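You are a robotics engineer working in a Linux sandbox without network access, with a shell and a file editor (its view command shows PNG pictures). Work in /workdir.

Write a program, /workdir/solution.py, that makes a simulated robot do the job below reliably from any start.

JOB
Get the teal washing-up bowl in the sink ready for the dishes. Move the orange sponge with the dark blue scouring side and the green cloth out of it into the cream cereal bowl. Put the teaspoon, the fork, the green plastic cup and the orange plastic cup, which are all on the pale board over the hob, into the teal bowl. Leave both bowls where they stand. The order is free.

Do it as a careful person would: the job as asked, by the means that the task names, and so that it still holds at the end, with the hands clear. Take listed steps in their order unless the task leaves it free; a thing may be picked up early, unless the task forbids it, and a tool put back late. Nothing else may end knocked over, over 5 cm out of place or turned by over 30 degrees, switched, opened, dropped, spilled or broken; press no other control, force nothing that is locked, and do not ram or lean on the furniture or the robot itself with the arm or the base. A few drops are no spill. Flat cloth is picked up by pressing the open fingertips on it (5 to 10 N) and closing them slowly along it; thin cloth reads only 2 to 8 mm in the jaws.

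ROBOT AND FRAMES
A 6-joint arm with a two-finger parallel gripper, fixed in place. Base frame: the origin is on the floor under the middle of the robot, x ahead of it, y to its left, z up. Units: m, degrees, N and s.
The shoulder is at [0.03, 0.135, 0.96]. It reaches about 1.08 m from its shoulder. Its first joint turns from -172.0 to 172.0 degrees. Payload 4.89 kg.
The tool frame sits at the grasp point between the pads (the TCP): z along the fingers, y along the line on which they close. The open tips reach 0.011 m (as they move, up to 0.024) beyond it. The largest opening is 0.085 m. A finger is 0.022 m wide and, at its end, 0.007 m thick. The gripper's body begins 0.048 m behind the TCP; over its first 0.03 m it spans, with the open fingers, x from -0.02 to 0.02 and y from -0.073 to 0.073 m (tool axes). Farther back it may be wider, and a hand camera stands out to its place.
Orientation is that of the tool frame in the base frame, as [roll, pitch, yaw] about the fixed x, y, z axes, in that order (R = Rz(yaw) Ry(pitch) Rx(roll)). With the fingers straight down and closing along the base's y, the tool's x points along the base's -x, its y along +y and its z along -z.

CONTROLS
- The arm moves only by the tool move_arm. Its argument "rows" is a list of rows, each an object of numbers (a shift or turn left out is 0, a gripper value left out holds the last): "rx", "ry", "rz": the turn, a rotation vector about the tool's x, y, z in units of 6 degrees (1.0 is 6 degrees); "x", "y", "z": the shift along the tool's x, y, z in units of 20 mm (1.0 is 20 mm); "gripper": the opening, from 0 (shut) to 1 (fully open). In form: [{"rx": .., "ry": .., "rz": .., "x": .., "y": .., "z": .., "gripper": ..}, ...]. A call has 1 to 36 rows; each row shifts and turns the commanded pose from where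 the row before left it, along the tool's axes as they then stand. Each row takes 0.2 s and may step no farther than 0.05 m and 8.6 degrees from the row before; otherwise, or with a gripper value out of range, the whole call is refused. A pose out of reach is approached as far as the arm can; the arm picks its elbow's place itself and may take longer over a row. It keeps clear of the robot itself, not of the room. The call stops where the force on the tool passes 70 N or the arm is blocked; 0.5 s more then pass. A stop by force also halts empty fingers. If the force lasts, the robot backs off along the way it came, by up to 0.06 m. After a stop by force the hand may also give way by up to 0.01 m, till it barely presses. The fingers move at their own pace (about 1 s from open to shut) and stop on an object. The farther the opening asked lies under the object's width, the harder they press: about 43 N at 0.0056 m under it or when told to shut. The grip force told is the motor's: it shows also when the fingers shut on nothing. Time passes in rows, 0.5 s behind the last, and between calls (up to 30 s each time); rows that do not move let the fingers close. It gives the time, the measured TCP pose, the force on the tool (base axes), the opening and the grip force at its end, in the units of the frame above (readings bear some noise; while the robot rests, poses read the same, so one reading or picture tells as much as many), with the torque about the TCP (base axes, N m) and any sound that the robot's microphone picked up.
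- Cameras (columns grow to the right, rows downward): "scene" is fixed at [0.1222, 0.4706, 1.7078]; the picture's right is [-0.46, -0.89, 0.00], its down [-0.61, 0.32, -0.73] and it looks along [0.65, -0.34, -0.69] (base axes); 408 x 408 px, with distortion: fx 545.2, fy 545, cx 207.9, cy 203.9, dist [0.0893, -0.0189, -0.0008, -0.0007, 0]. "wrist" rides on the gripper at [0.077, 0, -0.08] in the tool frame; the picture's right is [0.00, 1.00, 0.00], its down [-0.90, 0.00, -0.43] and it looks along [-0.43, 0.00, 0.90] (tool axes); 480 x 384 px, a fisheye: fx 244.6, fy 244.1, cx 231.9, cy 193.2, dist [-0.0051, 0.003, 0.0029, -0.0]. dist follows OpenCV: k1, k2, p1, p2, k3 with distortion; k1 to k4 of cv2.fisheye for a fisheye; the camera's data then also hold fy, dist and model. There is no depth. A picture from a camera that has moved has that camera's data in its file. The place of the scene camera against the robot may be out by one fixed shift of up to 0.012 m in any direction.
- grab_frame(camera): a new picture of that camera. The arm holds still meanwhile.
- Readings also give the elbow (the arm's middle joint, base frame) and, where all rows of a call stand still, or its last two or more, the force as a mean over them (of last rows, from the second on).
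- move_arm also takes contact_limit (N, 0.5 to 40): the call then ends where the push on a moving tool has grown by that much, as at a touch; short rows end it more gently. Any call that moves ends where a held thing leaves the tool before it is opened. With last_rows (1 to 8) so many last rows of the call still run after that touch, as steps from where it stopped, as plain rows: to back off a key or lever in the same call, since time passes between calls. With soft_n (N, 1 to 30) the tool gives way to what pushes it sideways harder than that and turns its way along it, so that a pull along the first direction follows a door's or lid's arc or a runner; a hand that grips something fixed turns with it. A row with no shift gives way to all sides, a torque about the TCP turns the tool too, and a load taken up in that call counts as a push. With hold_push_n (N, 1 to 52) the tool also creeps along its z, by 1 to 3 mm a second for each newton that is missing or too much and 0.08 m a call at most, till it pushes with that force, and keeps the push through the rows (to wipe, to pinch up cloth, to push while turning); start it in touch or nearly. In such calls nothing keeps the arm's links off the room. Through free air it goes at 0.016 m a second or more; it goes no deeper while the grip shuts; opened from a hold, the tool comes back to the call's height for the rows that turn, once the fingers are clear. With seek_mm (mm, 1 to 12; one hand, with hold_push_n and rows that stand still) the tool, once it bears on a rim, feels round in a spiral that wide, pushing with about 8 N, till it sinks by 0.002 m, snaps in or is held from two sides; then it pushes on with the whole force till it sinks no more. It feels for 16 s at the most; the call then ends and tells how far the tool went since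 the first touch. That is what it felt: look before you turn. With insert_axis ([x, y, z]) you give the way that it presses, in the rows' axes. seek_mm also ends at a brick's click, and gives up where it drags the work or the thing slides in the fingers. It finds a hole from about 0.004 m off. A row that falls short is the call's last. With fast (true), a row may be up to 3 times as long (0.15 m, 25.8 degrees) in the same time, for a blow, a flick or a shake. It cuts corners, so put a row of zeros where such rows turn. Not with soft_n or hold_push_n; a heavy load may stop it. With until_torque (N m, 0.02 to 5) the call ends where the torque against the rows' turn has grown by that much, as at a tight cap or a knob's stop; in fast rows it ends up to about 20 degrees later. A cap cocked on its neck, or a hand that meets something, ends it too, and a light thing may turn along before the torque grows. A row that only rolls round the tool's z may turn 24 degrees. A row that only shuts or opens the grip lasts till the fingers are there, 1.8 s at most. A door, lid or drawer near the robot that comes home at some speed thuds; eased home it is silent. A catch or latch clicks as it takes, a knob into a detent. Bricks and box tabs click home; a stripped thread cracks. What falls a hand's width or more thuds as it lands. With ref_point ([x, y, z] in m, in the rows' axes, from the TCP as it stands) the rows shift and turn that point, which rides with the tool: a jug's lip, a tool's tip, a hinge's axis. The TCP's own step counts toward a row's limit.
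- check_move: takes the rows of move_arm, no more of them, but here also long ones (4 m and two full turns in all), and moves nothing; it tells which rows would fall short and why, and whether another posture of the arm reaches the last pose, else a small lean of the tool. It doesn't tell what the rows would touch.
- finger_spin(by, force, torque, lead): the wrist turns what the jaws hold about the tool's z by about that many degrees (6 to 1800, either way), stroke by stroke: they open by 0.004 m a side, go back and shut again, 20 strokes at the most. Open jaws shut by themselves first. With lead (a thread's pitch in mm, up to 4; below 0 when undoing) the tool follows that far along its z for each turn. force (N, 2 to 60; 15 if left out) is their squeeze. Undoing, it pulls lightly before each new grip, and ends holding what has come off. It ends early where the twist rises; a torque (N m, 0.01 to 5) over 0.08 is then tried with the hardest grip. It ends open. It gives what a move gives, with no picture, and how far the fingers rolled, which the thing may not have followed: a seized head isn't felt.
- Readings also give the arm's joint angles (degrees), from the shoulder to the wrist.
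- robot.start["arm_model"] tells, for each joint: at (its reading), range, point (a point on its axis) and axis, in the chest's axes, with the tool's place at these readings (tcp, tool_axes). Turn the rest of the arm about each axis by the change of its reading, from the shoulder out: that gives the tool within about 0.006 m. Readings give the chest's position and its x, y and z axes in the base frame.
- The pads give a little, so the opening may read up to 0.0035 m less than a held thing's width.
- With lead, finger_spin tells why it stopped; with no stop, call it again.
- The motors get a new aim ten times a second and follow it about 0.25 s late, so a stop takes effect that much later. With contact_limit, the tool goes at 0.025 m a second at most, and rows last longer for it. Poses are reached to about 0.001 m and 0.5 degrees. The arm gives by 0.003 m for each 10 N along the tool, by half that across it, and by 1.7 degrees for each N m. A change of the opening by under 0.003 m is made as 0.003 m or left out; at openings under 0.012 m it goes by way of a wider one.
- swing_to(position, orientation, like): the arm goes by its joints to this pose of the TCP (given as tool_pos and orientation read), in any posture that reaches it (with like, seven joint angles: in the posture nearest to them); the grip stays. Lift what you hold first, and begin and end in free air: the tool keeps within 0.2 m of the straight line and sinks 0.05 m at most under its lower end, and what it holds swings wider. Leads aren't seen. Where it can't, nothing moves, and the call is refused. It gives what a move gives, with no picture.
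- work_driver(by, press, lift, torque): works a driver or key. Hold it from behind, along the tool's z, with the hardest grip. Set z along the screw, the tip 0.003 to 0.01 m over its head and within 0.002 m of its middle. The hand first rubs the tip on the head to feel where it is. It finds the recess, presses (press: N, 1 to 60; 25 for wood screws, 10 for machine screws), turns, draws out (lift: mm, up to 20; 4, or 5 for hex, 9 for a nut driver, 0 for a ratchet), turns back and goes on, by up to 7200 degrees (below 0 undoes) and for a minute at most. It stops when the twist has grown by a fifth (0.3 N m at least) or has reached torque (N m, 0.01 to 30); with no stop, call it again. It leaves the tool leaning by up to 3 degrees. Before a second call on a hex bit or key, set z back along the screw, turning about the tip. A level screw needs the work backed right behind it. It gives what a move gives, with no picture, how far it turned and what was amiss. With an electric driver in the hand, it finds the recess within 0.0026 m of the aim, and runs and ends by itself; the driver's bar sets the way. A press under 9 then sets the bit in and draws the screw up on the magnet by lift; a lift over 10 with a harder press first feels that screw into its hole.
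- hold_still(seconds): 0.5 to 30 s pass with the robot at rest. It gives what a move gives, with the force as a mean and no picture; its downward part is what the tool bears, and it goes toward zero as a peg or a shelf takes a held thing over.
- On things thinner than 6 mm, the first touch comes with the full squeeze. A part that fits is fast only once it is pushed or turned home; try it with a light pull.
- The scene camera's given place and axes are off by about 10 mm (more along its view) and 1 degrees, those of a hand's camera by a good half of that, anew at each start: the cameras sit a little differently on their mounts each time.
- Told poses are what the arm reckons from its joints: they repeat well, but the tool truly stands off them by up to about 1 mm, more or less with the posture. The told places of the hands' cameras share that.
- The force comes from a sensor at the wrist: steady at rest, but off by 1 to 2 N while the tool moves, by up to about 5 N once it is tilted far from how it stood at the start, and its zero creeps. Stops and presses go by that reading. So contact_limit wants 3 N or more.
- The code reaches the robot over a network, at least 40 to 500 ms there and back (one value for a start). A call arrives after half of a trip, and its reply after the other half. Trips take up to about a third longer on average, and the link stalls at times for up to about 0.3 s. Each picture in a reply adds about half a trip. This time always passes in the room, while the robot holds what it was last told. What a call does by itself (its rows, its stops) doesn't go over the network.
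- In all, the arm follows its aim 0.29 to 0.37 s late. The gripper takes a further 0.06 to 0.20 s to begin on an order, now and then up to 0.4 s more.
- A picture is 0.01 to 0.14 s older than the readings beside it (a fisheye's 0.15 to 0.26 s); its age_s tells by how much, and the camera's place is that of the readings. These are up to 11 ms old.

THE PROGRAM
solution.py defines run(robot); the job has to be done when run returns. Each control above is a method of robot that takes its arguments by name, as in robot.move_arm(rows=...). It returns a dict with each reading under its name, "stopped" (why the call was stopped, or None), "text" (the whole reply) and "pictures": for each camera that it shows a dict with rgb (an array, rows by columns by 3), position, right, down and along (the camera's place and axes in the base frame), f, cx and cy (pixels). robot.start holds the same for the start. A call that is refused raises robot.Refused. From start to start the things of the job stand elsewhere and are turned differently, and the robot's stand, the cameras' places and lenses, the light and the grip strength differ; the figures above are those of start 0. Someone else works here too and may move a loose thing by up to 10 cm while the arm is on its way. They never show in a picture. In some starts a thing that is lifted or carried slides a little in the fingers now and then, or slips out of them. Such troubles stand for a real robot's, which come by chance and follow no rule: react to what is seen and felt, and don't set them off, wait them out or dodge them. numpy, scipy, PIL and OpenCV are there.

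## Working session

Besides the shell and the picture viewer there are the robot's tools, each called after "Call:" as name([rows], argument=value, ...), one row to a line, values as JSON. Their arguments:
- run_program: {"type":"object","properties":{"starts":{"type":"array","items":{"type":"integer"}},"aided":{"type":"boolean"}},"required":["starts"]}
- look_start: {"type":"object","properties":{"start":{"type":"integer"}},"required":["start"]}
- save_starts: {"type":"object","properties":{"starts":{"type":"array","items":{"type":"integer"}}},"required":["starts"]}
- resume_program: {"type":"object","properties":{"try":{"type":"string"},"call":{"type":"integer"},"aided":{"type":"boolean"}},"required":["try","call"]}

Start 0 reads:
t: 0.0
tool_pos: [0.3341, 0.1977, 1.237]
orientation: [179.9, 0.0, -179.9]
ft_force: [0.0, 0.0, 0.0]
torque: [0.0, 0.0, 0.0]
width: 0.0851
grasp_force: 0.2
joint angles: [12.4, -22.3, 0.0, 93.6, 71.3, 89.9, 12.3]
elbow: [-0.0991, -0.0282, 1.3529]
chest position: [0.0001, 0.0001, 0.96]
chest axes: [[1.0, -0.0002, 0.0], [0.0002, 1.0, 0.0], [0.0, 0.0, 1.0]]
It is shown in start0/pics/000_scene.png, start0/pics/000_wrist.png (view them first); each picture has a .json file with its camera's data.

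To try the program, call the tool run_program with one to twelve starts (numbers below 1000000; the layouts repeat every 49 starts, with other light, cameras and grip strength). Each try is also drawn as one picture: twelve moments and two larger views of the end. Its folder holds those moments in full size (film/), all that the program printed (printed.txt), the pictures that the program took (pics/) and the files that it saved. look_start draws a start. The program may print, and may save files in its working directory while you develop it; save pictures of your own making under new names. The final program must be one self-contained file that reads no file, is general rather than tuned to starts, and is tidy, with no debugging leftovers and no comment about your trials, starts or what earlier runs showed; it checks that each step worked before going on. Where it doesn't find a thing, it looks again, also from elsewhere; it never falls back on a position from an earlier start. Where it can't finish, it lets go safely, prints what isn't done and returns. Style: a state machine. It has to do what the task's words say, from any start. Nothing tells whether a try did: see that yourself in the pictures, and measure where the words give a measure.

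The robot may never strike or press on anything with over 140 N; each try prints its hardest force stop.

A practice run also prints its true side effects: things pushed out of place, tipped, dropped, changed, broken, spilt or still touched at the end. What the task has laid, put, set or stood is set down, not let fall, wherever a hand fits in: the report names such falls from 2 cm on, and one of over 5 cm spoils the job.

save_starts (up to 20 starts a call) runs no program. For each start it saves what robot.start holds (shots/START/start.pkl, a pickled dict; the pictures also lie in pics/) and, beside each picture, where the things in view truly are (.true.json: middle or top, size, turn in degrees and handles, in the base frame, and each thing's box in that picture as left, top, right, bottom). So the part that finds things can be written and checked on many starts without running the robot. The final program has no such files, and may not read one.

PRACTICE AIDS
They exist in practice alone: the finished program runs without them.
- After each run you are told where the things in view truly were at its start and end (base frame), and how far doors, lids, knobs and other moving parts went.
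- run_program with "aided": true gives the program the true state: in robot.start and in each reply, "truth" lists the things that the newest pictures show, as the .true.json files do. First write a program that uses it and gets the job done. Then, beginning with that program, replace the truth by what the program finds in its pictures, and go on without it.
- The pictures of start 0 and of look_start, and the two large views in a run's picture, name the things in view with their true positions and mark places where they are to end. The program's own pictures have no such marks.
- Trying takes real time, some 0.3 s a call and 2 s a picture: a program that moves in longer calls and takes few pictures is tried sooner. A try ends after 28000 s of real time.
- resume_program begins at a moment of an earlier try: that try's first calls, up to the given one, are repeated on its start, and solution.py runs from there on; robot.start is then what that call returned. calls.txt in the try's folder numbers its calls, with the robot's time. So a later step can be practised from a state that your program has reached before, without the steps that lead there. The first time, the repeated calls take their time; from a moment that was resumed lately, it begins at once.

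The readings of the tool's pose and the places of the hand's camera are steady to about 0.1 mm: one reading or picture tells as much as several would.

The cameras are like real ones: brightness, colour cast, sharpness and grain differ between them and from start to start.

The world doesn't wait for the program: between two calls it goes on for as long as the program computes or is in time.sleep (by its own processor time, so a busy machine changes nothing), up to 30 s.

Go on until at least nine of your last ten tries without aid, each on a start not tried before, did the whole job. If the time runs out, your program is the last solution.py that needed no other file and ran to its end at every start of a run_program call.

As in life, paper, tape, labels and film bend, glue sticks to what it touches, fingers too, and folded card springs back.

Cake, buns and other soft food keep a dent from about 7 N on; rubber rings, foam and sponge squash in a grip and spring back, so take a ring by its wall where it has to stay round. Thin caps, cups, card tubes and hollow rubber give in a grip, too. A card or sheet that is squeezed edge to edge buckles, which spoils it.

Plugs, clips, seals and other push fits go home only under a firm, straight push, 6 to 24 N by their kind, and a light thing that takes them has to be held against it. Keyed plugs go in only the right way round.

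```bash
cd /workdir; ls -laR . | head -50; cat start0/pics/*.json; nproc; free -g; python -c "import sys,cv2,numpy,scipy;print(sys.version,cv2.__version__,numpy.__version__,scipy.__version__)"; pip list 2>/dev/null
```

```text
.:
total 16
drwxr-xr-x  4 agent agent 4096 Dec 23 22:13 .
drwxr-xr-x 22 root  root  4096 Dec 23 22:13 ..
drwxr-xr-x  2 agent agent 4096 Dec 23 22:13 pics
drwxr-xr-x  3 agent agent 4096 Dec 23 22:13 start0

./pics:
total 8
drwxr-xr-x 2 agent agent 4096 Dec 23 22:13 .
drwxr-xr-x 4 agent agent 4096 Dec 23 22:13 ..

./start0:
total 12
drwxr-xr-x 3 agent agent 4096 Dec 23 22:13 .
drwxr-xr-x 4 agent agent 4096 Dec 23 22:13 ..
drwxr-xr-x 2 agent agent 4096 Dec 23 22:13 pics

./start0/pics:
total 480
drwxr-xr-x 2 agent agent   4096 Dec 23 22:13 .
drwxr-xr-x 3 agent agent   4096 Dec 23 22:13 ..
-rw-r--r-- 1 agent agent    278 Jan  1  1970 000_scene.json
-rw-r--r-- 1 agent agent 247530 Jan  1  1970 000_scene.png
-rw-r--r-- 1 agent agent    262 Jan  1  1970 000_wrist.json
-rw-r--r-- 1 agent agent 225069 Jan  1  1970 000_wrist.png
{"position": [0.1222, 0.4706, 1.7078], "right": [-0.4608, -0.8875, 0.0], "down": [-0.6087, 0.316, -0.7277], "along": [0.6459, -0.3353, -0.6859], "f": 545.2, "cx": 207.9, "cy": 203.9, "fy": 545.0, "dist": [0.0893, -0.0189, -0.0008, -0.0007, 0], "model": "radial", "age_s": 0.026}{"position": [0.2565, 0.1966, 1.316], "right": [-0.0009, 1.0, 0.0002], "down": [0.9029, 0.0007, 0.43], "along": [0.43, 0.0006, -0.9029], "f": 244.6, "cx": 231.9, "cy": 193.2, "fy": 244.1, "dist": [-0.0051, 0.003, 0.0029, -0.0], "model": "fisheye", "age_s": 0.22}2
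               total        used        free      shared  buff/cache   available
Mem:               3           0           3           0           0           3
Swap:              0           0           0
3.13.15 (main, Aug  5 2026, 12:25:43) [GCC 15.3.0] 4.12.0 2.3.5 1.16.1
```

View /workdir/start0/pics/000_scene.png

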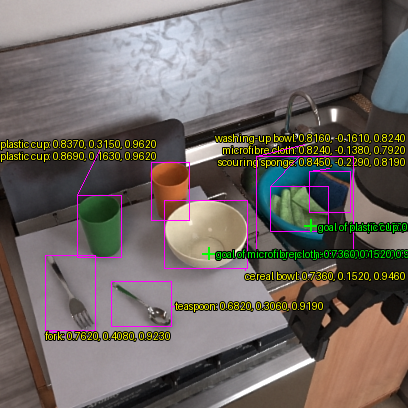

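View /workdir/start0/pics/000_wrist.png

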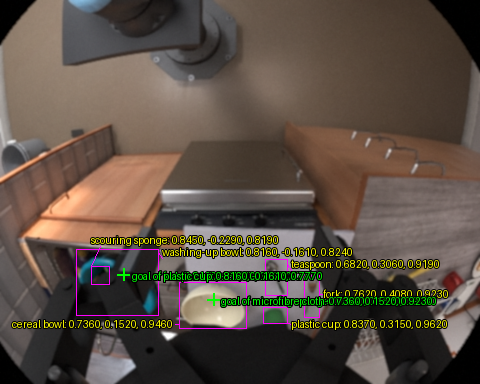

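Call:
save_starts(starts=[0,1,2,3,4,5,6,7,8,9,10,11,12,13,14,15,16,17,18,19])

```text
shots/0: start.pkl, pics/000_scene.true.json, pics/000_wrist.true.json
shots/1: start.pkl, pics/000_scene.true.json, pics/000_wrist.true.json
shots/2: start.pkl, pics/000_scene.true.json, pics/000_wrist.true.json
shots/3: start.pkl, pics/000_scene.true.json, pics/000_wrist.true.json
shots/4: start.pkl, pics/000_scene.true.json, pics/000_wrist.true.json
shots/5: start.pkl, pics/000_scene.true.json, pics/000_wrist.true.json
shots/6: start.pkl, pics/000_scene.true.json, pics/000_wrist.true.json
shots/7: start.pkl, pics/000_scene.true.json, pics/000_wrist.true.json
shots/8: start.pkl, pics/000_scene.true.json, pics/000_wrist.true.json
shots/9: start.pkl, pics/000_scene.true.json, pics/000_wrist.true.json
shots/10: start.pkl, pics/000_scene.true.json, pics/000_wrist.true.json
shots/11: start.pkl, pics/000_scene.true.json, pics/000_wrist.true.json
shots/12: start.pkl, pics/000_scene.true.json, pics/000_wrist.true.json
shots/13: start.pkl, pics/000_scene.true.json, pics/000_wrist.true.json
shots/14: start.pkl, pics/000_scene.true.json, pics/000_wrist.true.json
shots/15: start.pkl, pics/000_scene.true.json, pics/000_wrist.true.json
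shots/16: start.pkl, pics/000_scene.true.json, pics/000_wrist.true.json
shots/17: start.pkl, pics/000_scene.true.json, pics/000_wrist.true.json
shots/18: start.pkl, pics/000_scene.true.json, pics/000_wrist.true.json
shots/19: start.pkl, pics/000_scene.true.json, pics/000_wrist.true.json
```

Call:
look_start(start=1)

```text
t: 0.0
tool_pos: [0.3776, -0.0911, 1.2938]
orientation: [-179.9, 0.0, -180.0]
ft_force: [0.0, 0.0, 0.0]
torque: [0.0, 0.0, 0.0]
width: 0.0851
grasp_force: 0.0
joint angles: [-39.9, -20.4, 0.0, 83.5, 63.2, 90.0, -39.9]
elbow: [-0.049, 0.1001, 1.358]
chest position: [-0.0001, -0.0001, 0.96]
chest axes: [[1.0, -0.0002, 0.0], [0.0002, 1.0, 0.0], [0.0, 0.0, 1.0]]
pictures: runs/002_start1/pics/000_scene.png, runs/002_start1/pics/000_wrist.png
```

Call:
save_starts(starts=[20,21,22,23,24,25,26,27,28,29,30,31,32,33,34,35,36,37,38,39])

```text
shots/20: start.pkl, pics/000_scene.true.json, pics/000_wrist.true.json
shots/21: start.pkl, pics/000_scene.true.json, pics/000_wrist.true.json
shots/22: start.pkl, pics/000_scene.true.json, pics/000_wrist.true.json
shots/23: start.pkl, pics/000_scene.true.json, pics/000_wrist.true.json
shots/24: start.pkl, pics/000_scene.true.json, pics/000_wrist.true.json
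shots/25: start.pkl, pics/000_scene.true.json, pics/000_wrist.true.json
shots/26: start.pkl, pics/000_scene.true.json, pics/000_wrist.true.json
shots/27: start.pkl, pics/000_scene.true.json, pics/000_wrist.true.json
shots/28: start.pkl, pics/000_scene.true.json, pics/000_wrist.true.json
shots/29: start.pkl, pics/000_scene.true.json, pics/000_wrist.true.json
shots/30: start.pkl, pics/000_scene.true.json, pics/000_wrist.true.json
shots/31: start.pkl, pics/000_scene.true.json, pics/000_wrist.true.json
shots/32: start.pkl, pics/000_scene.true.json, pics/000_wrist.true.json
shots/33: start.pkl, pics/000_scene.true.json, pics/000_wrist.true.json
shots/34: start.pkl, pics/000_scene.true.json, pics/000_wrist.true.json
shots/35: start.pkl, pics/000_scene.true.json, pics/000_wrist.true.json
shots/36: start.pkl, pics/000_scene.true.json, pics/000_wrist.true.json
shots/37: start.pkl, pics/000_scene.true.json, pics/000_wrist.true.json
shots/38: start.pkl, pics/000_scene.true.json, pics/000_wrist.true.json
shots/39: start.pkl, pics/000_scene.true.json, pics/000_wrist.true.json
```

```bash
cd /workdir; ls -R . | head -60; cat shots/0/pics/000_scene.true.json; echo; python -c "
import pickle
d=pickle.load(open('shots/0/start.pkl','rb'))
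for k,v in d.items():
    if k=='pictures':
        for c,p in v.items():
            print(c,{a:(b if a!='rgb' else b.shape) for a,b in p.items()})
    else: print(k,repr(v))
"
```

```text
.:
pics
runs
shots
start0

./pics:

./runs:
002_start1

./runs/002_start1:
pics

./runs/002_start1/pics:
000_scene.json
000_scene.png
000_wrist.json
000_wrist.png

./shots:
0
1
10
11
12
13
14
15
16
17
18
19
2
20
21
22
23
24
25
26
27
28
29
3
30
31
32
33
34
35
36
37
38
39
4
5
6
7
8
{"time_s": 0.0, "things": [{"name": "scouring sponge", "centre": [0.845, -0.229, 0.819], "corners": [[0.891, -0.234, 0.855], [0.872, -0.194, 0.783], [0.8, -0.223, 0.781], [0.818, -0.266, 0.854]], "top_z": 0.863, "box": [309, 171, 350, 212]}, {"name": "cereal bowl", "centre": [0.736, 0.152, 0.946], "size": [0.15, 0.148, 0.068], "yaw": 0.0, "tilt": 0, "foot_top_z": [0.912, 0.98], "box": [164, 200, 247, 268]}, {"name": "microfibre cloth", "centre": [0.824, -0.138, 0.792], "corners": [[0.904, -0.193, 0.812], [0.874, -0.09, 0.802], [0.74, -0.108, 0.805], [0.747, -0.216, 0.793]], "top_z": 0.842, "own_corners": [[0.768, -0.074, 0.842], [0.739, -0.21, 0.805], [0.875, -0.146, 0.812], [0.897, -0.11, 0.824]], "lies_open": 0.41, "box": [270, 186, 328, 231]}, {"name": "teaspoon", "centre": [0.682, 0.306, 0.919], "size": [0.14, 0.029, 0.014], "yaw": -158.0, "tilt": 0, "foot_top_z": [0.912, 0.926], "handles": [[0.7, 0.313, 0.919]], "box": [111, 281, 171, 326]}, {"name": "washing-up bowl", "centre": [0.816, -0.161, 0.824], "size": [0.262, 0.274, 0.108], "yaw": -87.0, "tilt": 0, "foot_top_z": [0.77, 0.878], "box": [256, 156, 353, 253]}, {"name": "fork", "centre": [0.762, 0.408, 0.923], "size": [0.195, 0.025, 0.022], "yaw": -175.0, "tilt": 0, "foot_top_z": [0.912, 0.934], "handles": [[0.789, 0.41, 0.919]], "box": [45, 255, 95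, 330]}, {"name": "plastic cup", "centre": [0.869, 0.163, 0.962], "size": [0.074, 0.072, 0.1], "yaw": 78.0, "tilt": 0, "foot_top_z": [0.912, 1.012], "box": [151, 162, 189, 220]}, {"name": "plastic cup", "centre": [0.837, 0.315, 0.962], "size": [0.074, 0.072, 0.1], "yaw": 96.0, "tilt": 0, "foot_top_z": [0.912, 1.012], "box": [77, 195, 121, 257]}]}
stopped None
text 't: 0.0\ntool_pos: [0.3341, 0.1977, 1.237]\norientation: [179.9, 0.0, -179.9]\nft_force: [0.0, 0.0, 0.0]\ntorque: [0.0, 0.0, 0.0]\nwidth: 0.0851\ngrasp_force: 0.2\njoint angles: [12.4, -22.3, 0.0, 93.6, 71.3, 89.9, 12.3]\nelbow: [-0.0991, -0.0282, 1.3529]\nchest position: [0.0001, 0.0001, 0.96]\nchest axes: [[1.0, -0.0002, 0.0], [0.0002, 1.0, 0.0], [0.0, 0.0, 1.0]]'
t 0.0
tool_pos [0.3341, 0.1977, 1.237]
orientation [179.9, 0.0, -179.9]
ft_force [0.0, 0.0, 0.0]
torque [0.0, 0.0, 0.0]
width 0.0851
grasp_force 0.2
joint angles [12.4, -22.3, 0.0, 93.6, 71.3, 89.9, 12.3]
elbow [-0.0991, -0.0282, 1.3529]
chest position [0.0001, 0.0001, 0.96]
chest axes [[1.0, -0.0002, 0.0], [0.0002, 1.0, 0.0], [0.0, 0.0, 1.0]]
scene {'position': array([0.1222, 0.4706, 1.7078]), 'right': array([-0.4608, -0.8875,  0.    ]), 'down': array([-0.6087,  0.316 , -0.7277]), 'along': array([ 0.6459, -0.3353, -0.6859]), 'f': 545.2, 'cx': 207.9, 'cy': 203.9, 'fy': 545.0, 'dist': array([ 0.0893, -0.0189, -0.0008, -0.0007,  0.    ]), 'model': 'radial', 'age_s': 0.026, 'rgb': (408, 408, 3)}
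wrist {'position': array([0.2565, 0.1966, 1.316 ]), 'right': array([-9.e-04,  1.e+00,  2.e-04]), 'down': array([9.029e-01, 7.000e-04, 4.300e-01]), 'along': array([ 4.300e-01,  6.000e-04, -9.029e-01]), 'f': 244.6, 'cx': 231.9, 'cy': 193.2, 'fy': 244.1, 'dist': array([-0.0051,  0.003 ,  0.0029, -0.    ]), 'model': 'fisheye', 'age_s': 0.22, 'rgb': (384, 480, 3)}
arm_model {'at': [12.38, -22.31, 0.0, 93.56, 71.25, 89.92, 12.31], 'range': [[-170.0, 170.0], [-95.0, 112.0], [0.0, 0.0], [2.0, 164.0], [-66.0, 273.0], [-170.0, 170.0], [-175.0, 175.0]], 'point': [[0.06, 0.0, 0.0], [0.0304, 0.1348, 0.0], [0.0304, 0.1348, 0.0], [-0.0991, -0.0277, 0.3932], [0.2635, 0.0518, 0.5192], [0.2363, 0.1759, 0.5192], [0.3339, 0.1974, 0.4192]], 'axis': [[0.0, 0.0, 1.0], [-0.2144, 0.9768, 0.0], [0.0, 0.0, 0.0], [-0.2144, 0.9768, 0.0], [0.2144, -0.9768, 0.0], [-0.9768, -0.2144, 0.0], [-0.0002, 0.0013, -1.0]], 'slides': [False, False, False, False, False, False, False], 'tcp': [0.3339, 0.1976, 0.2771], 'tool_axes': [[-1.0, -0.0012, 0.0002], [-0.0012, 1.0, 0.0013], [-0.0002, 0.0013, -1.0]]}
```

View /workdir/runs/002_start1/pics/000_scene.png

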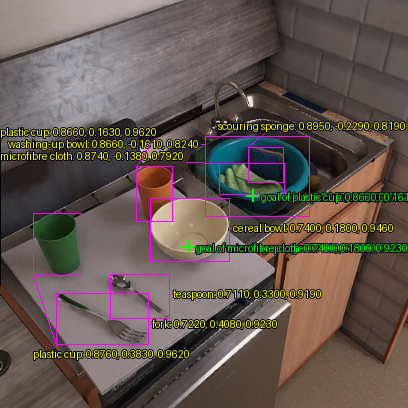

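Call:
save_starts(starts=[40,41,42,43,44,45,46,47,48])

```text
shots/40: start.pkl, pics/000_scene.true.json, pics/000_wrist.true.json
shots/41: start.pkl, pics/000_scene.true.json, pics/000_wrist.true.json
shots/42: start.pkl, pics/000_scene.true.json, pics/000_wrist.true.json
shots/43: start.pkl, pics/000_scene.true.json, pics/000_wrist.true.json
shots/44: start.pkl, pics/000_scene.true.json, pics/000_wrist.true.json
shots/45: start.pkl, pics/000_scene.true.json, pics/000_wrist.true.json
shots/46: start.pkl, pics/000_scene.true.json, pics/000_wrist.true.json
shots/47: start.pkl, pics/000_scene.true.json, pics/000_wrist.true.json
shots/48: start.pkl, pics/000_scene.true.json, pics/000_wrist.true.json
```

```bash
cd /workdir; mkdir -p dev viz; cat > dev/mont.py <<'E'
import pickle,cv2,numpy as np,json
for g in range(0,40,12):
    ims=[]
    for s in range(g,g+12):
        try: d=pickle.load(open(f'shots/{s}/start.pkl','rb'))
        except: ims.append(np.zeros((408,408,3),np.uint8)); continue
        im=d['pictures']['scene']['rgb'][:,:,::-1].copy()
        im=cv2.resize(im,(408,408))
        cv2.putText(im,str(s),(5,20),0,0.7,(0,255,255),2)
        ims.append(im)
    cv2.imwrite(f'viz/m{g}.png',np.vstack([np.hstack(ims[i:i+4]) for i in (0,4,8)]))
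for s in range(40):
    d=pickle.load(open(f'shots/{s}/start.pkl','rb'))
    t=json.load(open(f'shots/{s}/pics/000_scene.true.json'))['things']
    print(s,d['tool_pos'],d['arm_model']['point'][1],d['chest position'],d['pictures']['scene']['position'],d['pictures']['scene']['rgb'].shape,d['pictures']['wrist']['rgb'].shape,d['pictures']['wrist']['model'])
    for x in sorted(t,key=lambda x:x['name']): print('    ',x['name'],x['centre'],x.get('yaw'),x.get('size'),x.get('top_z'),x.get('tilt'))
E
python dev/mont.py > viz/list.txt; head -120 viz/list.txt
```

```text
0 [0.3341, 0.1977, 1.237] [0.0304, 0.1348, 0.0] [0.0001, 0.0001, 0.96] [0.1222 0.4706 1.7078] (408, 408, 3) (384, 480, 3) fisheye
     cereal bowl [0.736, 0.152, 0.946] 0.0 [0.15, 0.148, 0.068] None 0
     fork [0.762, 0.408, 0.923] -175.0 [0.195, 0.025, 0.022] None 0
     microfibre cloth [0.824, -0.138, 0.792] None None 0.842 None
     plastic cup [0.869, 0.163, 0.962] 78.0 [0.074, 0.072, 0.1] None 0
     plastic cup [0.837, 0.315, 0.962] 96.0 [0.074, 0.072, 0.1] None 0
     scouring sponge [0.845, -0.229, 0.819] None None 0.863 None
     teaspoon [0.682, 0.306, 0.919] -158.0 [0.14, 0.029, 0.014] None 0
     washing-up bowl [0.816, -0.161, 0.824] -87.0 [0.262, 0.274, 0.108] None 0
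1 [0.3776, -0.0911, 1.2938] [0.1485, 0.1058, 0.0] [-0.0001, -0.0001, 0.96] [0.2185 0.6274 1.6458] (408, 408, 3) (384, 480, 3) fisheye
     cereal bowl [0.74, 0.18, 0.946] -90.0 [0.15, 0.148, 0.068] None 0
     fork [0.722, 0.408, 0.923] -165.0 [0.195, 0.025, 0.022] None 0
     microfibre cloth [0.874, -0.138, 0.792] None None 0.842 None
     plastic cup [0.866, 0.163, 0.962] 96.0 [0.074, 0.072, 0.1] None 0
     plastic cup [0.876, 0.383, 0.962] -174.0 [0.074, 0.072, 0.1] None 0
     scouring sponge [0.895, -0.229, 0.819] None None 0.863 None
     teaspoon [0.711, 0.33, 0.919] 9.0 [0.14, 0.029, 0.014] None 0
     washing-up bowl [0.866, -0.161, 0.824] -87.0 [0.262, 0.274, 0.108] None 0
2 [0.3143, 0.3555, 1.2347] [-0.0222, 0.1108, 0.0] [0.0001, -0.0001, 0.9599] [ 0.2059 -0.4829  1.6344] (408, 408, 3) (384, 480, 3) fisheye
     cereal bowl [0.671, 0.24, 0.946] 37.0 [0.15, 0.148, 0.068] None 0
     fork [0.647, 0.462, 0.923] -10.0 [0.195, 0.025, 0.022] None 0
     microfibre cloth [0.824, -0.088, 0.792] None None 0.842 None
     plastic cup [0.848, 0.172, 0.962] -170.0 [0.074, 0.072, 0.1] None 0
     plastic cup [0.859, 0.339, 0.962] -172.0 [0.074, 0.072, 0.1] None 0
     scouring sponge [0.845, -0.179, 0.819] None None 0.863 None
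     teaspoon [0.69, 0.38, 0.919] 0.0 [0.14, 0.029, 0.014] None 0
     washing-up bowl [0.816, -0.111, 0.824] -87.0 [0.262, 0.274, 0.108] None 0
3 [0.4023, -0.2866, 1.2528] [0.1763, 0.0743, 0.0] [0.0001, -0.0001, 0.9601] [0.2946 0.4772 1.8203] (408, 408, 3) (384, 480, 3) fisheye
     cereal bowl [0.717, 0.221, 0.946] 169.0 [0.15, 0.148, 0.068] None 0
     fork [0.725, 0.434, 0.923] 2.0 [0.195, 0.025, 0.022] None 0
     microfibre cloth [0.874, -0.088, 0.792] None None 0.842 None
     plastic cup [0.929, 0.21, 0.962] 94.0 [0.074, 0.072, 0.1] None 0
     plastic cup [0.903, 0.428, 0.962] -53.0 [0.074, 0.072, 0.1] None 0
     scouring sponge [0.895, -0.179, 0.819] None None 0.863 None
     teaspoon [0.86, 0.343, 0.919] -175.0 [0.14, 0.029, 0.014] None 0
     washing-up bowl [0.866, -0.11, 0.824] -87.0 [0.262, 0.274, 0.108] None 0
4 [0.4667, -0.0825, 1.254] [0.1297, 0.1191, 0.0] [-0.0, -0.0001, 0.96] [0.5947 0.7121 1.6791] (408, 408, 3) (384, 480, 3) fisheye
     cereal bowl [0.682, 0.187, 0.946] -51.0 [0.15, 0.148, 0.068] None 0
     fork [0.69, 0.42, 0.923] 0.0 [0.195, 0.025, 0.022] None 0
     microfibre cloth [0.824, -0.138, 0.792] None None 0.842 None
     plastic cup [0.874, 0.111, 0.962] 174.0 [0.074, 0.072, 0.1] None 0
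     plastic cup [0.87, 0.305, 0.962] 151.0 [0.074, 0.072, 0.1] None 0
     scouring sponge [0.845, -0.229, 0.819] None None 0.863 None
     teaspoon [0.711, 0.346, 0.919] 158.0 [0.14, 0.029, 0.014] None 0
     washing-up bowl [0.816, -0.16, 0.824] -87.0 [0.262, 0.274, 0.108] None 0
5 [0.4814, -0.2874, 1.2194] [0.165, 0.0896, 0.0] [0.0002, -0.0, 0.96] [0.6017 0.9132 1.953 ] (408, 408, 3) (384, 480, 3) fisheye
     cereal bowl [0.74, 0.18, 0.946] -90.0 [0.15, 0.148, 0.068] None 0
     fork [0.72, 0.403, 0.923] 179.0 [0.195, 0.025, 0.022] None 0
     microfibre cloth [0.874, -0.138, 0.792] None None 0.842 None
     plastic cup [0.894, 0.19, 0.962] -50.0 [0.074, 0.072, 0.1] None 0
     plastic cup [0.887, 0.355, 0.962] 58.0 [0.074, 0.072, 0.1] None 0
     scouring sponge [0.895, -0.229, 0.819] None None 0.863 None
     teaspoon [0.676, 0.301, 0.919] 166.0 [0.14, 0.029, 0.014] None 0
     washing-up bowl [0.866, -0.161, 0.824] -87.0 [0.262, 0.274, 0.108] None 0
6 [0.3713, 0.2959, 1.2131] [0.0009, 0.1247, 0.0] [-0.0002, 0.0, 0.96] [ 0.2204 -0.6276  1.5532] (408, 408, 3) (384, 480, 3) fisheye
     cereal bowl [0.805, 0.127, 0.946] -11.0 [0.15, 0.148, 0.068] None 0
     fork [0.763, 0.377, 0.923] -160.0 [0.195, 0.025, 0.022] None 0
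     microfibre cloth [0.924, -0.188, 0.792] None None 0.842 None
     plastic cup [0.954, 0.098, 0.962] -4.0 [0.074, 0.072, 0.1] None 0
     plastic cup [0.988, 0.285, 0.962] -98.0 [0.074, 0.072, 0.1] None 0
     scouring sponge [0.945, -0.279, 0.819] None None 0.863 None
     teaspoon [0.899, 0.339, 0.919] 87.0 [0.14, 0.029, 0.014] None 0
     washing-up bowl [0.916, -0.211, 0.824] -87.0 [0.262, 0.274, 0.108] None 0
7 [0.4262, 0.1194, 1.2821] [0.0655, 0.1379, 0.0] [0.0001, 0.0001, 0.9599] [0.863  0.6162 1.8082] (408, 408, 3) (384, 480, 3) fisheye
     cereal bowl [0.721, 0.183, 0.946] 31.0 [0.15, 0.148, 0.068] None 0
     fork [0.74, 0.42, 0.923] 0.0 [0.195, 0.025, 0.022] None 0
     microfibre cloth [0.874, -0.138, 0.792] None None 0.842 None
     plastic cup [0.923, 0.145, 0.962] 115.0 [0.074, 0.072, 0.1] None 0
     plastic cup [0.934, 0.428, 0.962] -83.0 [0.074, 0.072, 0.1] None 0
     scouring sponge [0.895, -0.229, 0.819] None None 0.863 None
     teaspoon [0.763, 0.343, 0.919] 175.0 [0.14, 0.029, 0.014] None 0
     washing-up bowl [0.866, -0.16, 0.824] -87.0 [0.262, 0.274, 0.108] None 0
8 [0.5586, -0.0452, 1.2156] [0.1088, 0.1291, 0.0] [0.0001, -0.0, 0.9598] [0.1387 0.5805 1.6   ] (408, 408, 3) (384, 480, 3) fisheye
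     cereal bowl [0.67, 0.189, 0.946] -16.0 [0.15, 0.148, 0.068] None 0
     fork [0.664, 0.396, 0.923] -175.0 [0.195, 0.025, 0.022] None 0
     microfibre cloth [0.824, -0.138, 0.792] None None 0.842 None
     plastic cup [0.855, 0.146, 0.962] -141.0 [0.074, 0.072, 0.1] None 0
     plastic cup [0.861, 0.422, 0.962] -71.0 [0.074, 0.072, 0.1] None 0
     scouring sponge [0.845, -0.229, 0.819] None None 0.863 None
     teaspoon [0.717, 0.326, 0.919] 14.0 [0.14, 0.029, 0.014] None 0
     washing-up bowl [0.816, -0.161, 0.824] -87.0 [0.262, 0.274, 0.108] None 0
9 [0.3904, -0.2692, 1.2779] [0.1764, 0.0742, 0.0] [-0.0001, -0.0001, 0.96] [0.2059 0.5975 1.6776] (408, 408, 3) (384, 480, 3) fisheye
     cereal bowl [0.683, 0.156, 0.946] 10.0 [0.15, 0.148, 0.068] None 0
     fork [0.747, 0.377, 0.923] -92.0 [0.195, 0.025, 0.022] None 0
     microfibre cloth [0.824, -0.138, 0.792] None None 0.842 None
     plastic cup [0.868, 0.121, 0.962] -2.0 [0.074, 0.072, 0.1] None 0
     plastic cup [0.88, 0.422, 0.962] 43.0 [0.074, 0.072, 0.1] None 0
     scouring sponge [0.845, -0.229, 0.819] None None 0.863 None
     teaspoon [0.641, 0.303, 0.919] -167.0 [0.14, 0.029, 0.014] None 0
     washing-up bowl [0.816, -0.161, 0.824] -87.0 [0.262, 0.274, 0.108] None 0
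10 [0.5474, 0.0534, 1.2009] [0.083, 0.1361, 0.0] [0.0001, -0.0001, 0.9601] [0.7552 0.9963 1.8802] (408, 408, 3) (384, 480, 3) fisheye
     cereal bowl [0.709, 0.16, 0.946] 11.0 [0.15, 0.148, 0.068] None 0
     fork [0.642, 0.388, 0.923] -6.0 [0.195, 0.025, 0.022] None 0
     hob cover board [0.737, 0.279, 0.906] -93.0 [0.385, 0.378, 0.012] None 0
     microfibre cloth [0.824, -0.138, 0.792] None None 0.842 None
     plastic cup [0.86, 0.18, 0.962] -90.0 [0.074, 0.072, 0.1] None 0
     plastic cup [0.859, 0.393, 0.962] -1.0 [0.074, 0.072, 0.1] None 0
     scouring sponge [0.845, -0.229, 0.819] None None 0.863 None
     teaspoon [0.787, 0.359, 0.919] -90.0 [0.14, 0.029, 0.014] None 0
     washing-up bowl [0.816, -0.16, 0.824] -87.0 [0.262, 0.274, 0.108] None 0
11 [0.4192, 0.2222, 1.2685] [0.0283, 0.1343, 0.0] [0.0, 0.0001, 0.96] [0.7477 0.6699 1.7934] (408, 408, 3) (384, 480, 3) fisheye
     cereal bowl [0.79, 0.23, 0.946] -90.0 [0.15, 0.148, 0.068] None 0
     fork [0.741, 0.427, 0.923] 167.0 [0.195, 0.025, 0.022] None 0
     microfibre cloth [0.924, -0.088, 0.792] None None 0.842 None
     plastic cup [0.929, 0.204, 0.962] -117.0 [0.074, 0.072, 0.1] None 0
     plastic cup [0.999, 0.422, 0.962] -1.0 [0.074, 0.072, 0.1] None 0
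     scouring sponge [0.945, -0.179, 0.819] None None 0.863 None
     teaspoon [0.724, 0.35, 0.919] 8.0 [0.14, 0.029, 0.014] None 0
     washing-up bowl [0.916, -0.111, 0.824] -87.0 [0.262, 0.274, 0.108] None 0
12 [0.411, -0.3812, 1.1972] [0.1822, 0.064, 0.0] [-0.0, -0.0001, 0.9599] [0.2933 0.4649 1.7986] (408, 408, 3) (384, 480, 3) fisheye
     cereal bowl [0.741, 0.193, 0.946] 78.0 [0.15, 0.148, 0.068] None 0
     fork [0.74, 0.42, 0.923] 0.0 [0.195, 0.025, 0.022] None 0
     microfibre cloth [0.874, -0.138, 0.792] None None 0.842 None
     plastic cup [0.925, 0.127, 0.962] 141.0 [0.074, 0.072, 0.1] None 0
     plastic cup [0.92, 0.403, 0.962] -122.0 [0.074, 0.072, 0.1] None 0
     scouring sponge [0.895, -0.229, 0.819] None None 0.863 None
     teaspoon [0.722, 0.335, 0.919] -9.0 [0.14, 0.029, 0.014] None 0
     washing-up bowl [0.866, -0.16, 0.824] -87.0 [0.262, 0.274, 0.108] None 0
13 [0.5427, -0.1396, 1.1921] [0.1323, 0.1175, 0.0] [-0.0001, 0.0001, 0.9598] [0.101  0.563  1.5766] (408, 408, 3) (384, 480, 3) fisheye
     cereal bowl [0.69, 0.18, 0.946] -90.0 [0.15, 0.148, 0.068] None 0
```

View /workdir/viz/m0.png

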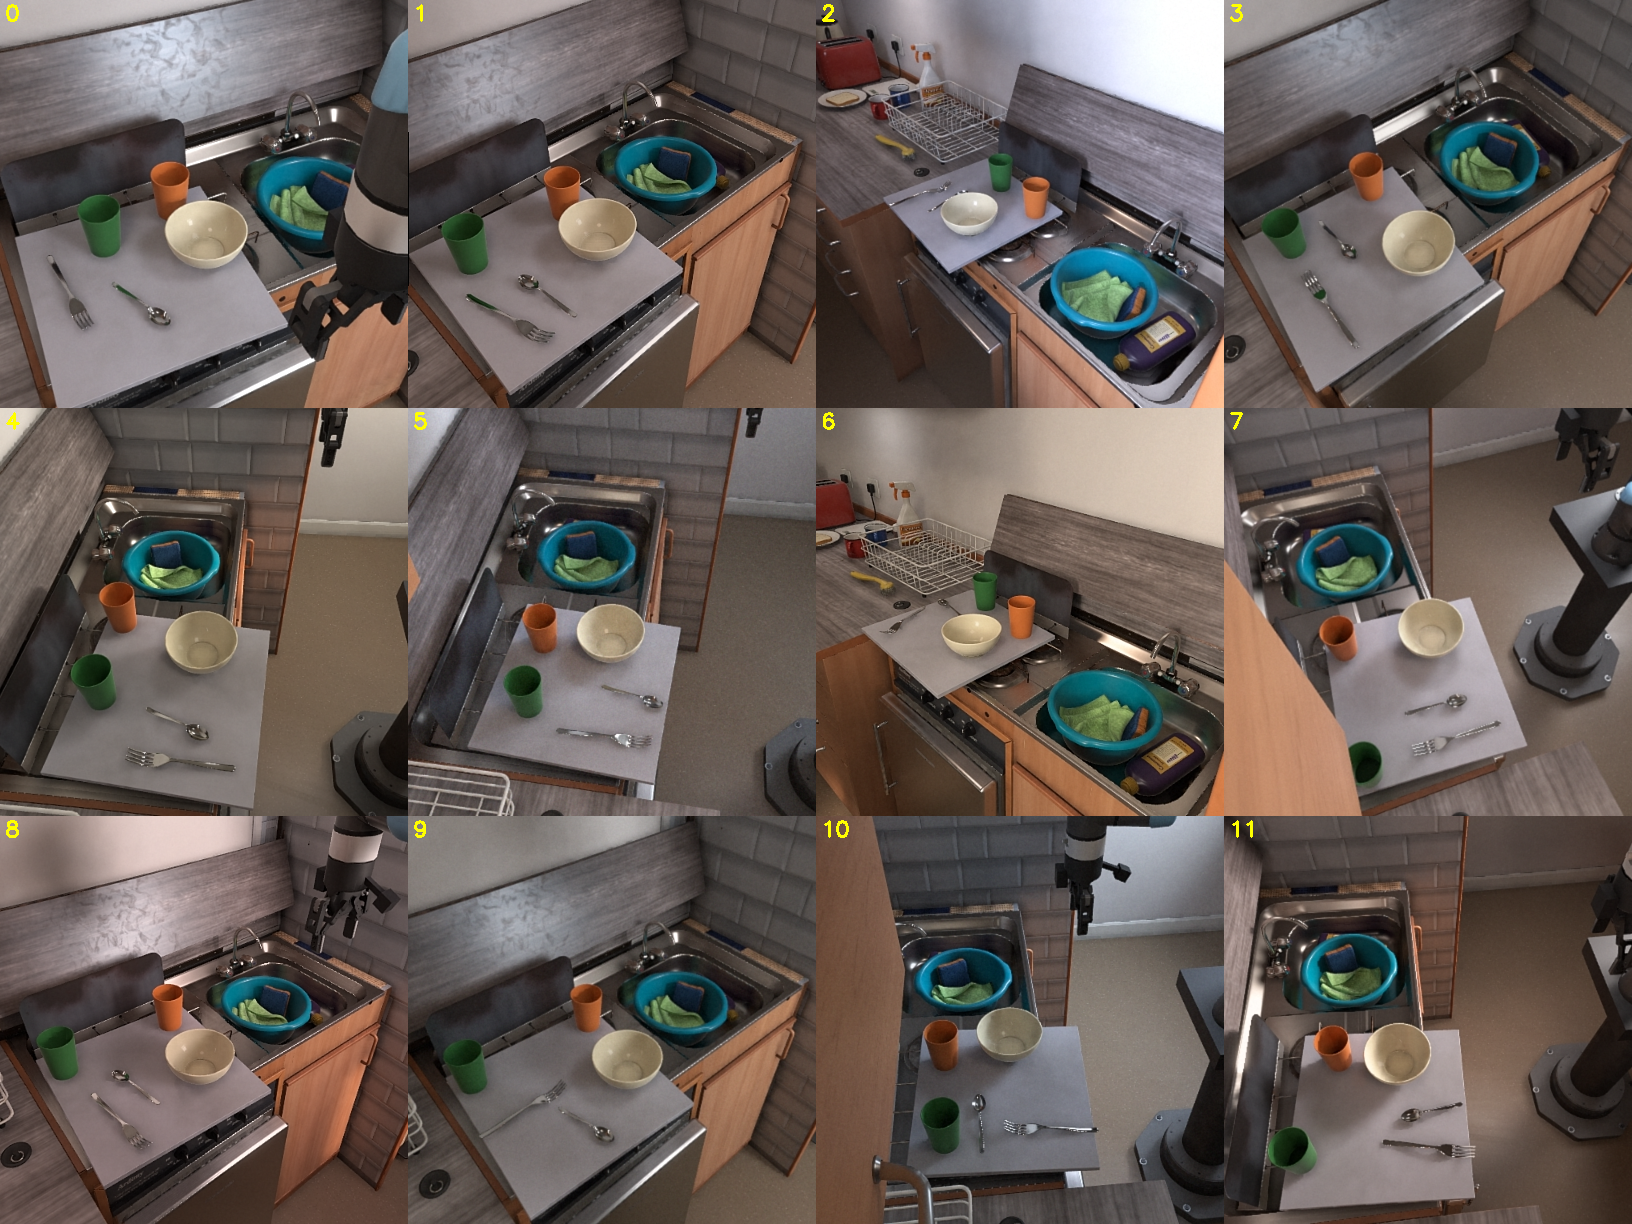

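```bash
cd /workdir; cat > dev/stats.py <<'E'
import pickle,cv2,numpy as np,json
rows=[]
for s in range(49):
    d=pickle.load(open(f'shots/{s}/start.pkl','rb'))
    t={}
    for c in ('scene','wrist'):
        for x in json.load(open(f'shots/{s}/pics/000_{c}.true.json'))['things']:
            n=x['name']
            if n=='plastic cup':
                n='cup%.2f'%x['centre'][1]
            t[n]=x
    W=np.array(t['washing-up bowl']['centre'])
    o=np.array([W[0]-0.816,W[1]+0.161,0])
    f=lambda n:('%.3f,%.3f'%tuple((np.array(t[n]['centre'])-o)[:2])+(' y%4d'%t[n]['yaw'] if n in('fork','teaspoon') else '')) if n in t else '-'
    print(s,'W%.2f,%.2f'%(W[0],W[1]),'cb',f('cereal bowl'),'f',f('fork'),'s',f('teaspoon'),*[f(k) for k in sorted(t) if k.startswith('cup')],'cl',f('microfibre cloth'),'sp',f('scouring sponge'),[k for k in t if k not in('cereal bowl','fork','teaspoon','microfibre cloth','scouring sponge','washing-up bowl') and not k.startswith('cup')])
E
python dev/stats.py
```

```text
0 W0.82,-0.16 cb 0.736,0.152 f 0.762,0.408 y-175 s 0.682,0.306 y-158 0.869,0.163 0.837,0.315 cl 0.824,-0.138 sp 0.845,-0.229 []
1 W0.87,-0.16 cb 0.690,0.180 f 0.672,0.408 y-165 s 0.661,0.330 y   9 0.816,0.163 0.826,0.383 cl 0.824,-0.138 sp 0.845,-0.229 []
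2 W0.82,-0.11 cb 0.671,0.190 f 0.647,0.412 y -10 s 0.690,0.330 y   0 0.848,0.122 0.859,0.289 cl 0.824,-0.138 sp 0.845,-0.229 []
3 W0.87,-0.11 cb 0.667,0.170 f 0.675,0.383 y   2 s 0.810,0.292 y-175 0.879,0.159 0.853,0.377 cl 0.824,-0.139 sp 0.845,-0.230 []
4 W0.82,-0.16 cb 0.682,0.186 f 0.690,0.419 y   0 s 0.711,0.345 y 158 0.874,0.110 0.870,0.304 cl 0.824,-0.139 sp 0.845,-0.230 []
5 W0.87,-0.16 cb 0.690,0.180 f 0.670,0.403 y 179 s 0.626,0.301 y 166 0.844,0.190 0.837,0.355 cl 0.824,-0.138 sp 0.845,-0.229 []
6 W0.92,-0.21 cb 0.705,0.177 f 0.663,0.427 y-160 s 0.799,0.389 y  87 0.854,0.148 0.888,0.335 cl 0.824,-0.138 sp 0.845,-0.229 []
7 W0.87,-0.16 cb 0.671,0.182 f 0.690,0.419 y   0 s 0.713,0.342 y 175 0.873,0.144 0.884,0.427 cl 0.824,-0.139 sp 0.845,-0.230 []
8 W0.82,-0.16 cb 0.670,0.189 f 0.664,0.396 y-175 s 0.717,0.326 y  14 0.855,0.146 0.861,0.422 cl 0.824,-0.138 sp 0.845,-0.229 []
9 W0.82,-0.16 cb 0.683,0.156 f 0.747,0.377 y -92 s 0.641,0.303 y-167 0.868,0.121 0.880,0.422 cl 0.824,-0.138 sp 0.845,-0.229 []
10 W0.82,-0.16 cb 0.709,0.159 f 0.642,0.387 y  -6 s 0.787,0.358 y -90 0.860,0.179 0.859,0.392 cl 0.824,-0.139 sp 0.845,-0.230 ['hob cover board']
11 W0.92,-0.11 cb 0.690,0.180 f 0.641,0.377 y 167 s 0.624,0.300 y   8 0.829,0.154 0.899,0.372 cl 0.824,-0.138 sp 0.845,-0.229 []
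12 W0.87,-0.16 cb 0.691,0.192 f 0.690,0.419 y   0 s 0.672,0.334 y  -9 0.875,0.126 0.870,0.402 cl 0.824,-0.139 sp 0.845,-0.230 []
13 W0.82,-0.16 cb 0.690,0.180 f 0.819,0.444 y-174 s 0.619,0.420 y  60 0.873,0.165 0.851,0.298 cl 0.824,-0.138 sp 0.845,-0.229 []
14 W0.92,-0.11 cb 0.699,0.156 f 0.622,0.303 y-156 s 0.865,0.252 y 176 0.890,0.161 0.814,0.399 cl 0.824,-0.138 sp 0.845,-0.229 []
15 W0.82,-0.16 cb 0.673,0.149 f 0.675,0.417 y -12 s 0.762,0.325 y -16 0.845,0.137 0.867,0.430 cl 0.824,-0.138 sp 0.845,-0.229 []
16 W0.92,-0.21 cb 0.722,0.180 f 0.696,0.429 y -17 s 0.576,0.260 y  98 0.878,0.152 0.861,0.356 cl 0.824,-0.138 sp 0.845,-0.229 []
17 W0.92,-0.11 cb 0.701,0.170 f 0.729,0.429 y -18 s 0.632,0.341 y 168 0.880,0.173 0.880,0.319 cl 0.824,-0.138 sp 0.845,-0.229 []
18 W0.92,-0.16 cb 0.667,0.192 f 0.659,0.434 y  10 s 0.723,0.345 y   8 0.863,0.141 0.882,0.354 cl 0.824,-0.139 sp 0.845,-0.230 []
19 W0.82,-0.11 cb 0.690,0.180 f 0.577,0.402 y -98 s 0.754,0.333 y 137 0.862,0.152 0.894,0.294 cl 0.824,-0.138 sp 0.845,-0.229 []
20 W0.82,-0.11 cb 0.660,0.186 f 0.639,0.357 y  11 s 0.839,0.268 y-159 0.831,0.129 0.891,0.375 cl 0.824,-0.138 sp 0.845,-0.229 []
21 W0.82,-0.21 cb 0.710,0.160 f 0.724,0.408 y-177 s 0.726,0.321 y  34 0.858,0.162 0.867,0.310 cl 0.824,-0.139 sp 0.845,-0.230 []
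22 W0.87,-0.16 cb 0.711,0.157 f 0.851,0.417 y 172 s 0.602,0.336 y   9 0.881,0.123 0.828,0.329 cl 0.824,-0.138 sp 0.845,-0.229 ['hob cover board']
23 W0.82,-0.21 cb 0.696,0.161 f 0.690,0.420 y   0 s 0.725,0.332 y-151 0.879,0.175 0.893,0.401 cl 0.824,-0.138 sp 0.845,-0.229 []
24 W0.82,-0.11 cb 0.690,0.179 f 0.582,0.356 y  95 s 0.683,0.355 y 145 0.872,0.169 0.869,0.300 cl 0.824,-0.139 sp 0.845,-0.230 []
25 W0.87,-0.21 cb 0.694,0.149 f 0.631,0.425 y  14 s 0.662,0.314 y-138 0.842,0.153 0.869,0.324 cl 0.824,-0.139 sp 0.845,-0.230 []
26 W0.82,-0.11 cb 0.690,0.180 f 0.728,0.420 y 157 s 0.690,0.330 y   0 0.867,0.141 0.892,0.327 cl 0.824,-0.138 sp 0.845,-0.229 []
27 W0.87,-0.16 cb 0.672,0.160 f 0.690,0.420 y   0 s 0.641,0.333 y-139 0.832,0.189 0.821,0.337 cl 0.824,-0.138 sp 0.845,-0.229 []
28 W0.82,-0.16 cb 0.689,0.154 f 0.690,0.419 y   0 s 0.653,0.330 y-176 0.846,0.159 0.890,0.270 cl 0.824,-0.139 sp 0.845,-0.230 []
29 W0.87,-0.16 cb 0.708,0.182 f 0.690,0.419 y   0 s 0.621,0.351 y  -8 0.879,0.131 0.889,0.346 cl 0.824,-0.139 sp 0.845,-0.230 []
30 W0.87,-0.11 cb 0.665,0.175 f 0.766,0.393 y-114 s 0.603,0.333 y 165 0.868,0.135 0.888,0.286 cl 0.824,-0.139 sp 0.845,-0.230 []
31 W0.87,-0.16 cb 0.671,0.168 f 0.588,0.393 y  87 s 0.688,0.410 y-129 0.871,0.144 0.884,0.413 cl 0.824,-0.138 sp 0.845,-0.229 []
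32 W0.82,-0.21 cb 0.690,0.180 f 0.739,0.428 y   6 s 0.635,0.298 y  -5 0.877,0.187 0.803,0.345 cl 0.824,-0.138 sp 0.845,-0.229 []
33 W0.82,-0.21 cb 0.661,0.173 f 0.675,0.416 y  25 s 0.690,0.329 y   0 0.838,0.115 0.855,0.307 cl 0.824,-0.139 sp 0.845,-0.230 []
34 W0.87,-0.16 cb 0.673,0.158 f 0.663,0.411 y 171 s 0.671,0.309 y-170 0.824,0.181 0.848,0.371 cl 0.824,-0.139 sp 0.845,-0.230 []
35 W0.92,-0.21 cb 0.690,0.180 f 0.690,0.420 y   0 s 0.739,0.363 y  -5 0.844,0.165 0.876,0.423 cl 0.824,-0.138 sp 0.845,-0.229 []
36 W0.87,-0.16 cb 0.687,0.158 f 0.663,0.390 y  -6 s 0.641,0.307 y 176 0.848,0.145 0.876,0.267 cl 0.824,-0.138 sp 0.845,-0.229 []
37 W0.92,-0.11 cb 0.676,0.185 f 0.634,0.418 y  21 s 0.690,0.330 y   0 0.856,0.157 0.884,0.352 cl 0.824,-0.138 sp 0.845,-0.229 []
38 W0.82,-0.21 cb 0.665,0.168 f 0.760,0.444 y  10 s 0.680,0.352 y-156 0.826,0.173 0.846,0.287 cl 0.824,-0.138 sp 0.845,-0.229 ['hob cover board']
39 W0.82,-0.16 cb 0.680,0.169 f 0.713,0.417 y-175 s 0.690,0.330 y   0 0.859,0.136 0.862,0.287 cl 0.824,-0.138 sp 0.845,-0.229 ['hob cover board']
40 W0.82,-0.11 cb 0.665,0.173 f 0.691,0.451 y  -1 s 0.663,0.309 y  -3 0.836,0.190 0.842,0.306 cl 0.824,-0.138 sp 0.845,-0.229 []
41 W0.87,-0.11 cb 0.680,0.162 f 0.651,0.420 y-146 s 0.688,0.291 y  -4 0.884,0.154 0.865,0.416 cl 0.824,-0.138 sp 0.845,-0.229 []
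42 W0.92,-0.21 cb 0.690,0.180 f 0.673,0.415 y 175 s 0.709,0.321 y-172 0.825,0.123 0.847,0.346 cl 0.824,-0.138 sp 0.845,-0.229 []
43 W0.92,-0.21 cb 0.669,0.168 f 0.705,0.429 y  -4 s 0.647,0.331 y-167 0.837,0.138 0.855,0.305 cl 0.824,-0.138 sp 0.845,-0.229 []
44 W0.92,-0.16 cb 0.683,0.154 f 0.690,0.419 y   0 s 0.690,0.329 y   0 0.878,0.127 0.851,0.419 cl 0.824,-0.139 sp 0.845,-0.230 []
45 W0.87,-0.21 cb 0.666,0.189 f 0.711,0.428 y-153 s 0.690,0.329 y   0 0.859,0.153 0.864,0.347 cl 0.824,-0.139 sp 0.845,-0.230 []
46 W0.82,-0.16 cb 0.721,0.173 f 0.657,0.387 y 169 s 0.690,0.329 y   0 0.884,0.158 0.871,0.401 cl 0.824,-0.139 sp 0.845,-0.230 []
47 W0.87,-0.21 cb 0.684,0.155 f 0.581,0.369 y  98 s 0.748,0.309 y  16 0.869,0.138 0.895,0.415 cl 0.824,-0.139 sp 0.845,-0.230 []
48 W0.92,-0.16 cb 0.690,0.180 f 0.588,0.289 y  91 s 0.723,0.335 y-180 0.862,0.149 0.882,0.306 cl 0.824,-0.138 sp 0.845,-0.229 []
```

```bash
cd /workdir; cat > dev/zoom.py <<'E'
import pickle,cv2,numpy as np,json
ims=[]
for s in (2,4,7,1,6,11):
    d=pickle.load(open(f'shots/{s}/start.pkl','rb'))
    t={x['name']:x for x in json.load(open(f'shots/{s}/pics/000_scene.true.json'))['things']}
    b=t['washing-up bowl']['box']; c=((b[0]+b[2])//2,(b[1]+b[3])//2)
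    im=d['pictures']['scene']['rgb'][:,:,::-1]
    im=cv2.copyMakeBorder(im,100,100,100,100,0)
    im=im[c[1]+100-80:c[1]+100+80,c[0]+100-80:c[0]+100+80]
    ims.append(cv2.resize(im,(480,480),interpolation=cv2.INTER_CUBIC))
cv2.imwrite('viz/z.png',np.vstack([np.hstack(ims[:3]),np.hstack(ims[3:])]))
E
python dev/zoom.py; cat shots/10/pics/000_scene.true.json; echo; cat shots/10/pics/000_wrist.true.json
```

```text
{"time_s": 0.0, "things": [{"name": "scouring sponge", "centre": [0.845, -0.229, 0.819], "corners": [[0.891, -0.234, 0.855], [0.872, -0.193, 0.783], [0.8, -0.223, 0.781], [0.818, -0.266, 0.854]], "top_z": 0.863, "box": [120, 142, 154, 172]}, {"name": "cereal bowl", "centre": [0.709, 0.16, 0.946], "size": [0.15, 0.148, 0.068], "yaw": 11.0, "tilt": 0, "foot_top_z": [0.912, 0.98], "box": [160, 192, 226, 246]}, {"name": "microfibre cloth", "centre": [0.824, -0.138, 0.792], "corners": [[0.904, -0.193, 0.812], [0.874, -0.09, 0.802], [0.74, -0.108, 0.805], [0.747, -0.216, 0.793]], "top_z": 0.842, "own_corners": [[0.768, -0.074, 0.842], [0.739, -0.21, 0.805], [0.875, -0.146, 0.812], [0.897, -0.11, 0.824]], "lies_open": 0.41, "box": [115, 166, 178, 189]}, {"name": "teaspoon", "centre": [0.787, 0.359, 0.919], "size": [0.14, 0.029, 0.014], "yaw": -90.0, "tilt": 0, "foot_top_z": [0.912, 0.926], "handles": [[0.787, 0.378, 0.919]], "box": [156, 278, 170, 338]}, {"name": "washing-up bowl", "centre": [0.816, -0.16, 0.824], "size": [0.262, 0.274, 0.108], "yaw": -87.0, "tilt": 0, "foot_top_z": [0.77, 0.878], "box": [98, 132, 196, 199]}, {"name": "fork", "centre": [0.642, 0.388, 0.923], "size": [0.195, 0.025, 0.022], "yaw": -6.0, "tilt": 0, "foot_top_z": [0.912, 0.934], "handles": [[0.615, 0.391, 0.919]], "box": [188, 304, 282, 319]}, {"name": "plastic cup", "centre": [0.86, 0.18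, 0.962], "size": [0.074, 0.072, 0.1], "yaw": -90.0, "tilt": 0, "foot_top_z": [0.912, 1.012], "box": [108, 204, 142, 255]}, {"name": "plastic cup", "centre": [0.859, 0.393, 0.962], "size": [0.074, 0.072, 0.1], "yaw": -1.0, "tilt": 0, "foot_top_z": [0.912, 1.012], "box": [104, 281, 144, 338]}, {"name": "hob cover board", "centre": [0.737, 0.279, 0.906], "size": [0.385, 0.378, 0.012], "yaw": -93.0, "tilt": 0, "foot_top_z": [0.9, 0.912], "box": [90, 210, 284, 362]}]}
{"time_s": 0.0, "things": [{"name": "scouring sponge", "centre": [0.845, -0.229, 0.819], "corners": [[0.891, -0.234, 0.855], [0.872, -0.193, 0.783], [0.8, -0.223, 0.781], [0.818, -0.266, 0.854]], "top_z": 0.863, "box": [103, 225, 134, 260]}, {"name": "cereal bowl", "centre": [0.709, 0.16, 0.946], "size": [0.15, 0.148, 0.068], "yaw": 11.0, "tilt": 0, "foot_top_z": [0.912, 0.98], "box": [253, 200, 343, 280]}, {"name": "microfibre cloth", "centre": [0.824, -0.138, 0.792], "corners": [[0.904, -0.193, 0.812], [0.874, -0.09, 0.802], [0.74, -0.108, 0.805], [0.747, -0.216, 0.793]], "top_z": 0.842, "own_corners": [[0.768, -0.074, 0.842], [0.739, -0.21, 0.805], [0.875, -0.146, 0.812], [0.897, -0.11, 0.824]], "lies_open": 0.41, "box": [123, 210, 185, 269]}, {"name": "teaspoon", "centre": [0.787, 0.359, 0.919], "size": [0.14, 0.029, 0.014], "yaw": -90.0, "tilt": 0, "foot_top_z": [0.912, 0.926], "handles": [[0.787, 0.378, 0.919]], "box": [350, 245, 395, 258]}, {"name": "washing-up bowl", "centre": [0.816, -0.16, 0.824], "size": [0.262, 0.274, 0.108], "yaw": -87.0, "tilt": 0, "foot_top_z": [0.77, 0.878], "box": [88, 198, 197, 296]}, {"name": "fork", "centre": [0.642, 0.388, 0.923], "size": [0.195, 0.025, 0.022], "yaw": -6.0, "tilt": 0, "foot_top_z": [0.912, 0.934], "handles": [[0.615, 0.391, 0.919]], "box": [382, 140, 417, 236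]}, {"name": "plastic cup", "centre": [0.86, 0.18, 0.962], "size": [0.074, 0.072, 0.1], "yaw": -90.0, "tilt": 0, "foot_top_z": [0.912, 1.012], "box": [275, 275, 322, 328]}, {"name": "plastic cup", "centre": [0.859, 0.393, 0.962], "size": [0.074, 0.072, 0.1], "yaw": -1.0, "tilt": 0, "foot_top_z": [0.912, 1.012], "box": [360, 258, 410, 304]}, {"name": "hob cover board", "centre": [0.737, 0.279, 0.906], "size": [0.385, 0.378, 0.012], "yaw": -93.0, "tilt": 0, "foot_top_z": [0.9, 0.912], "box": [243, 128, 437, 300]}]}
```

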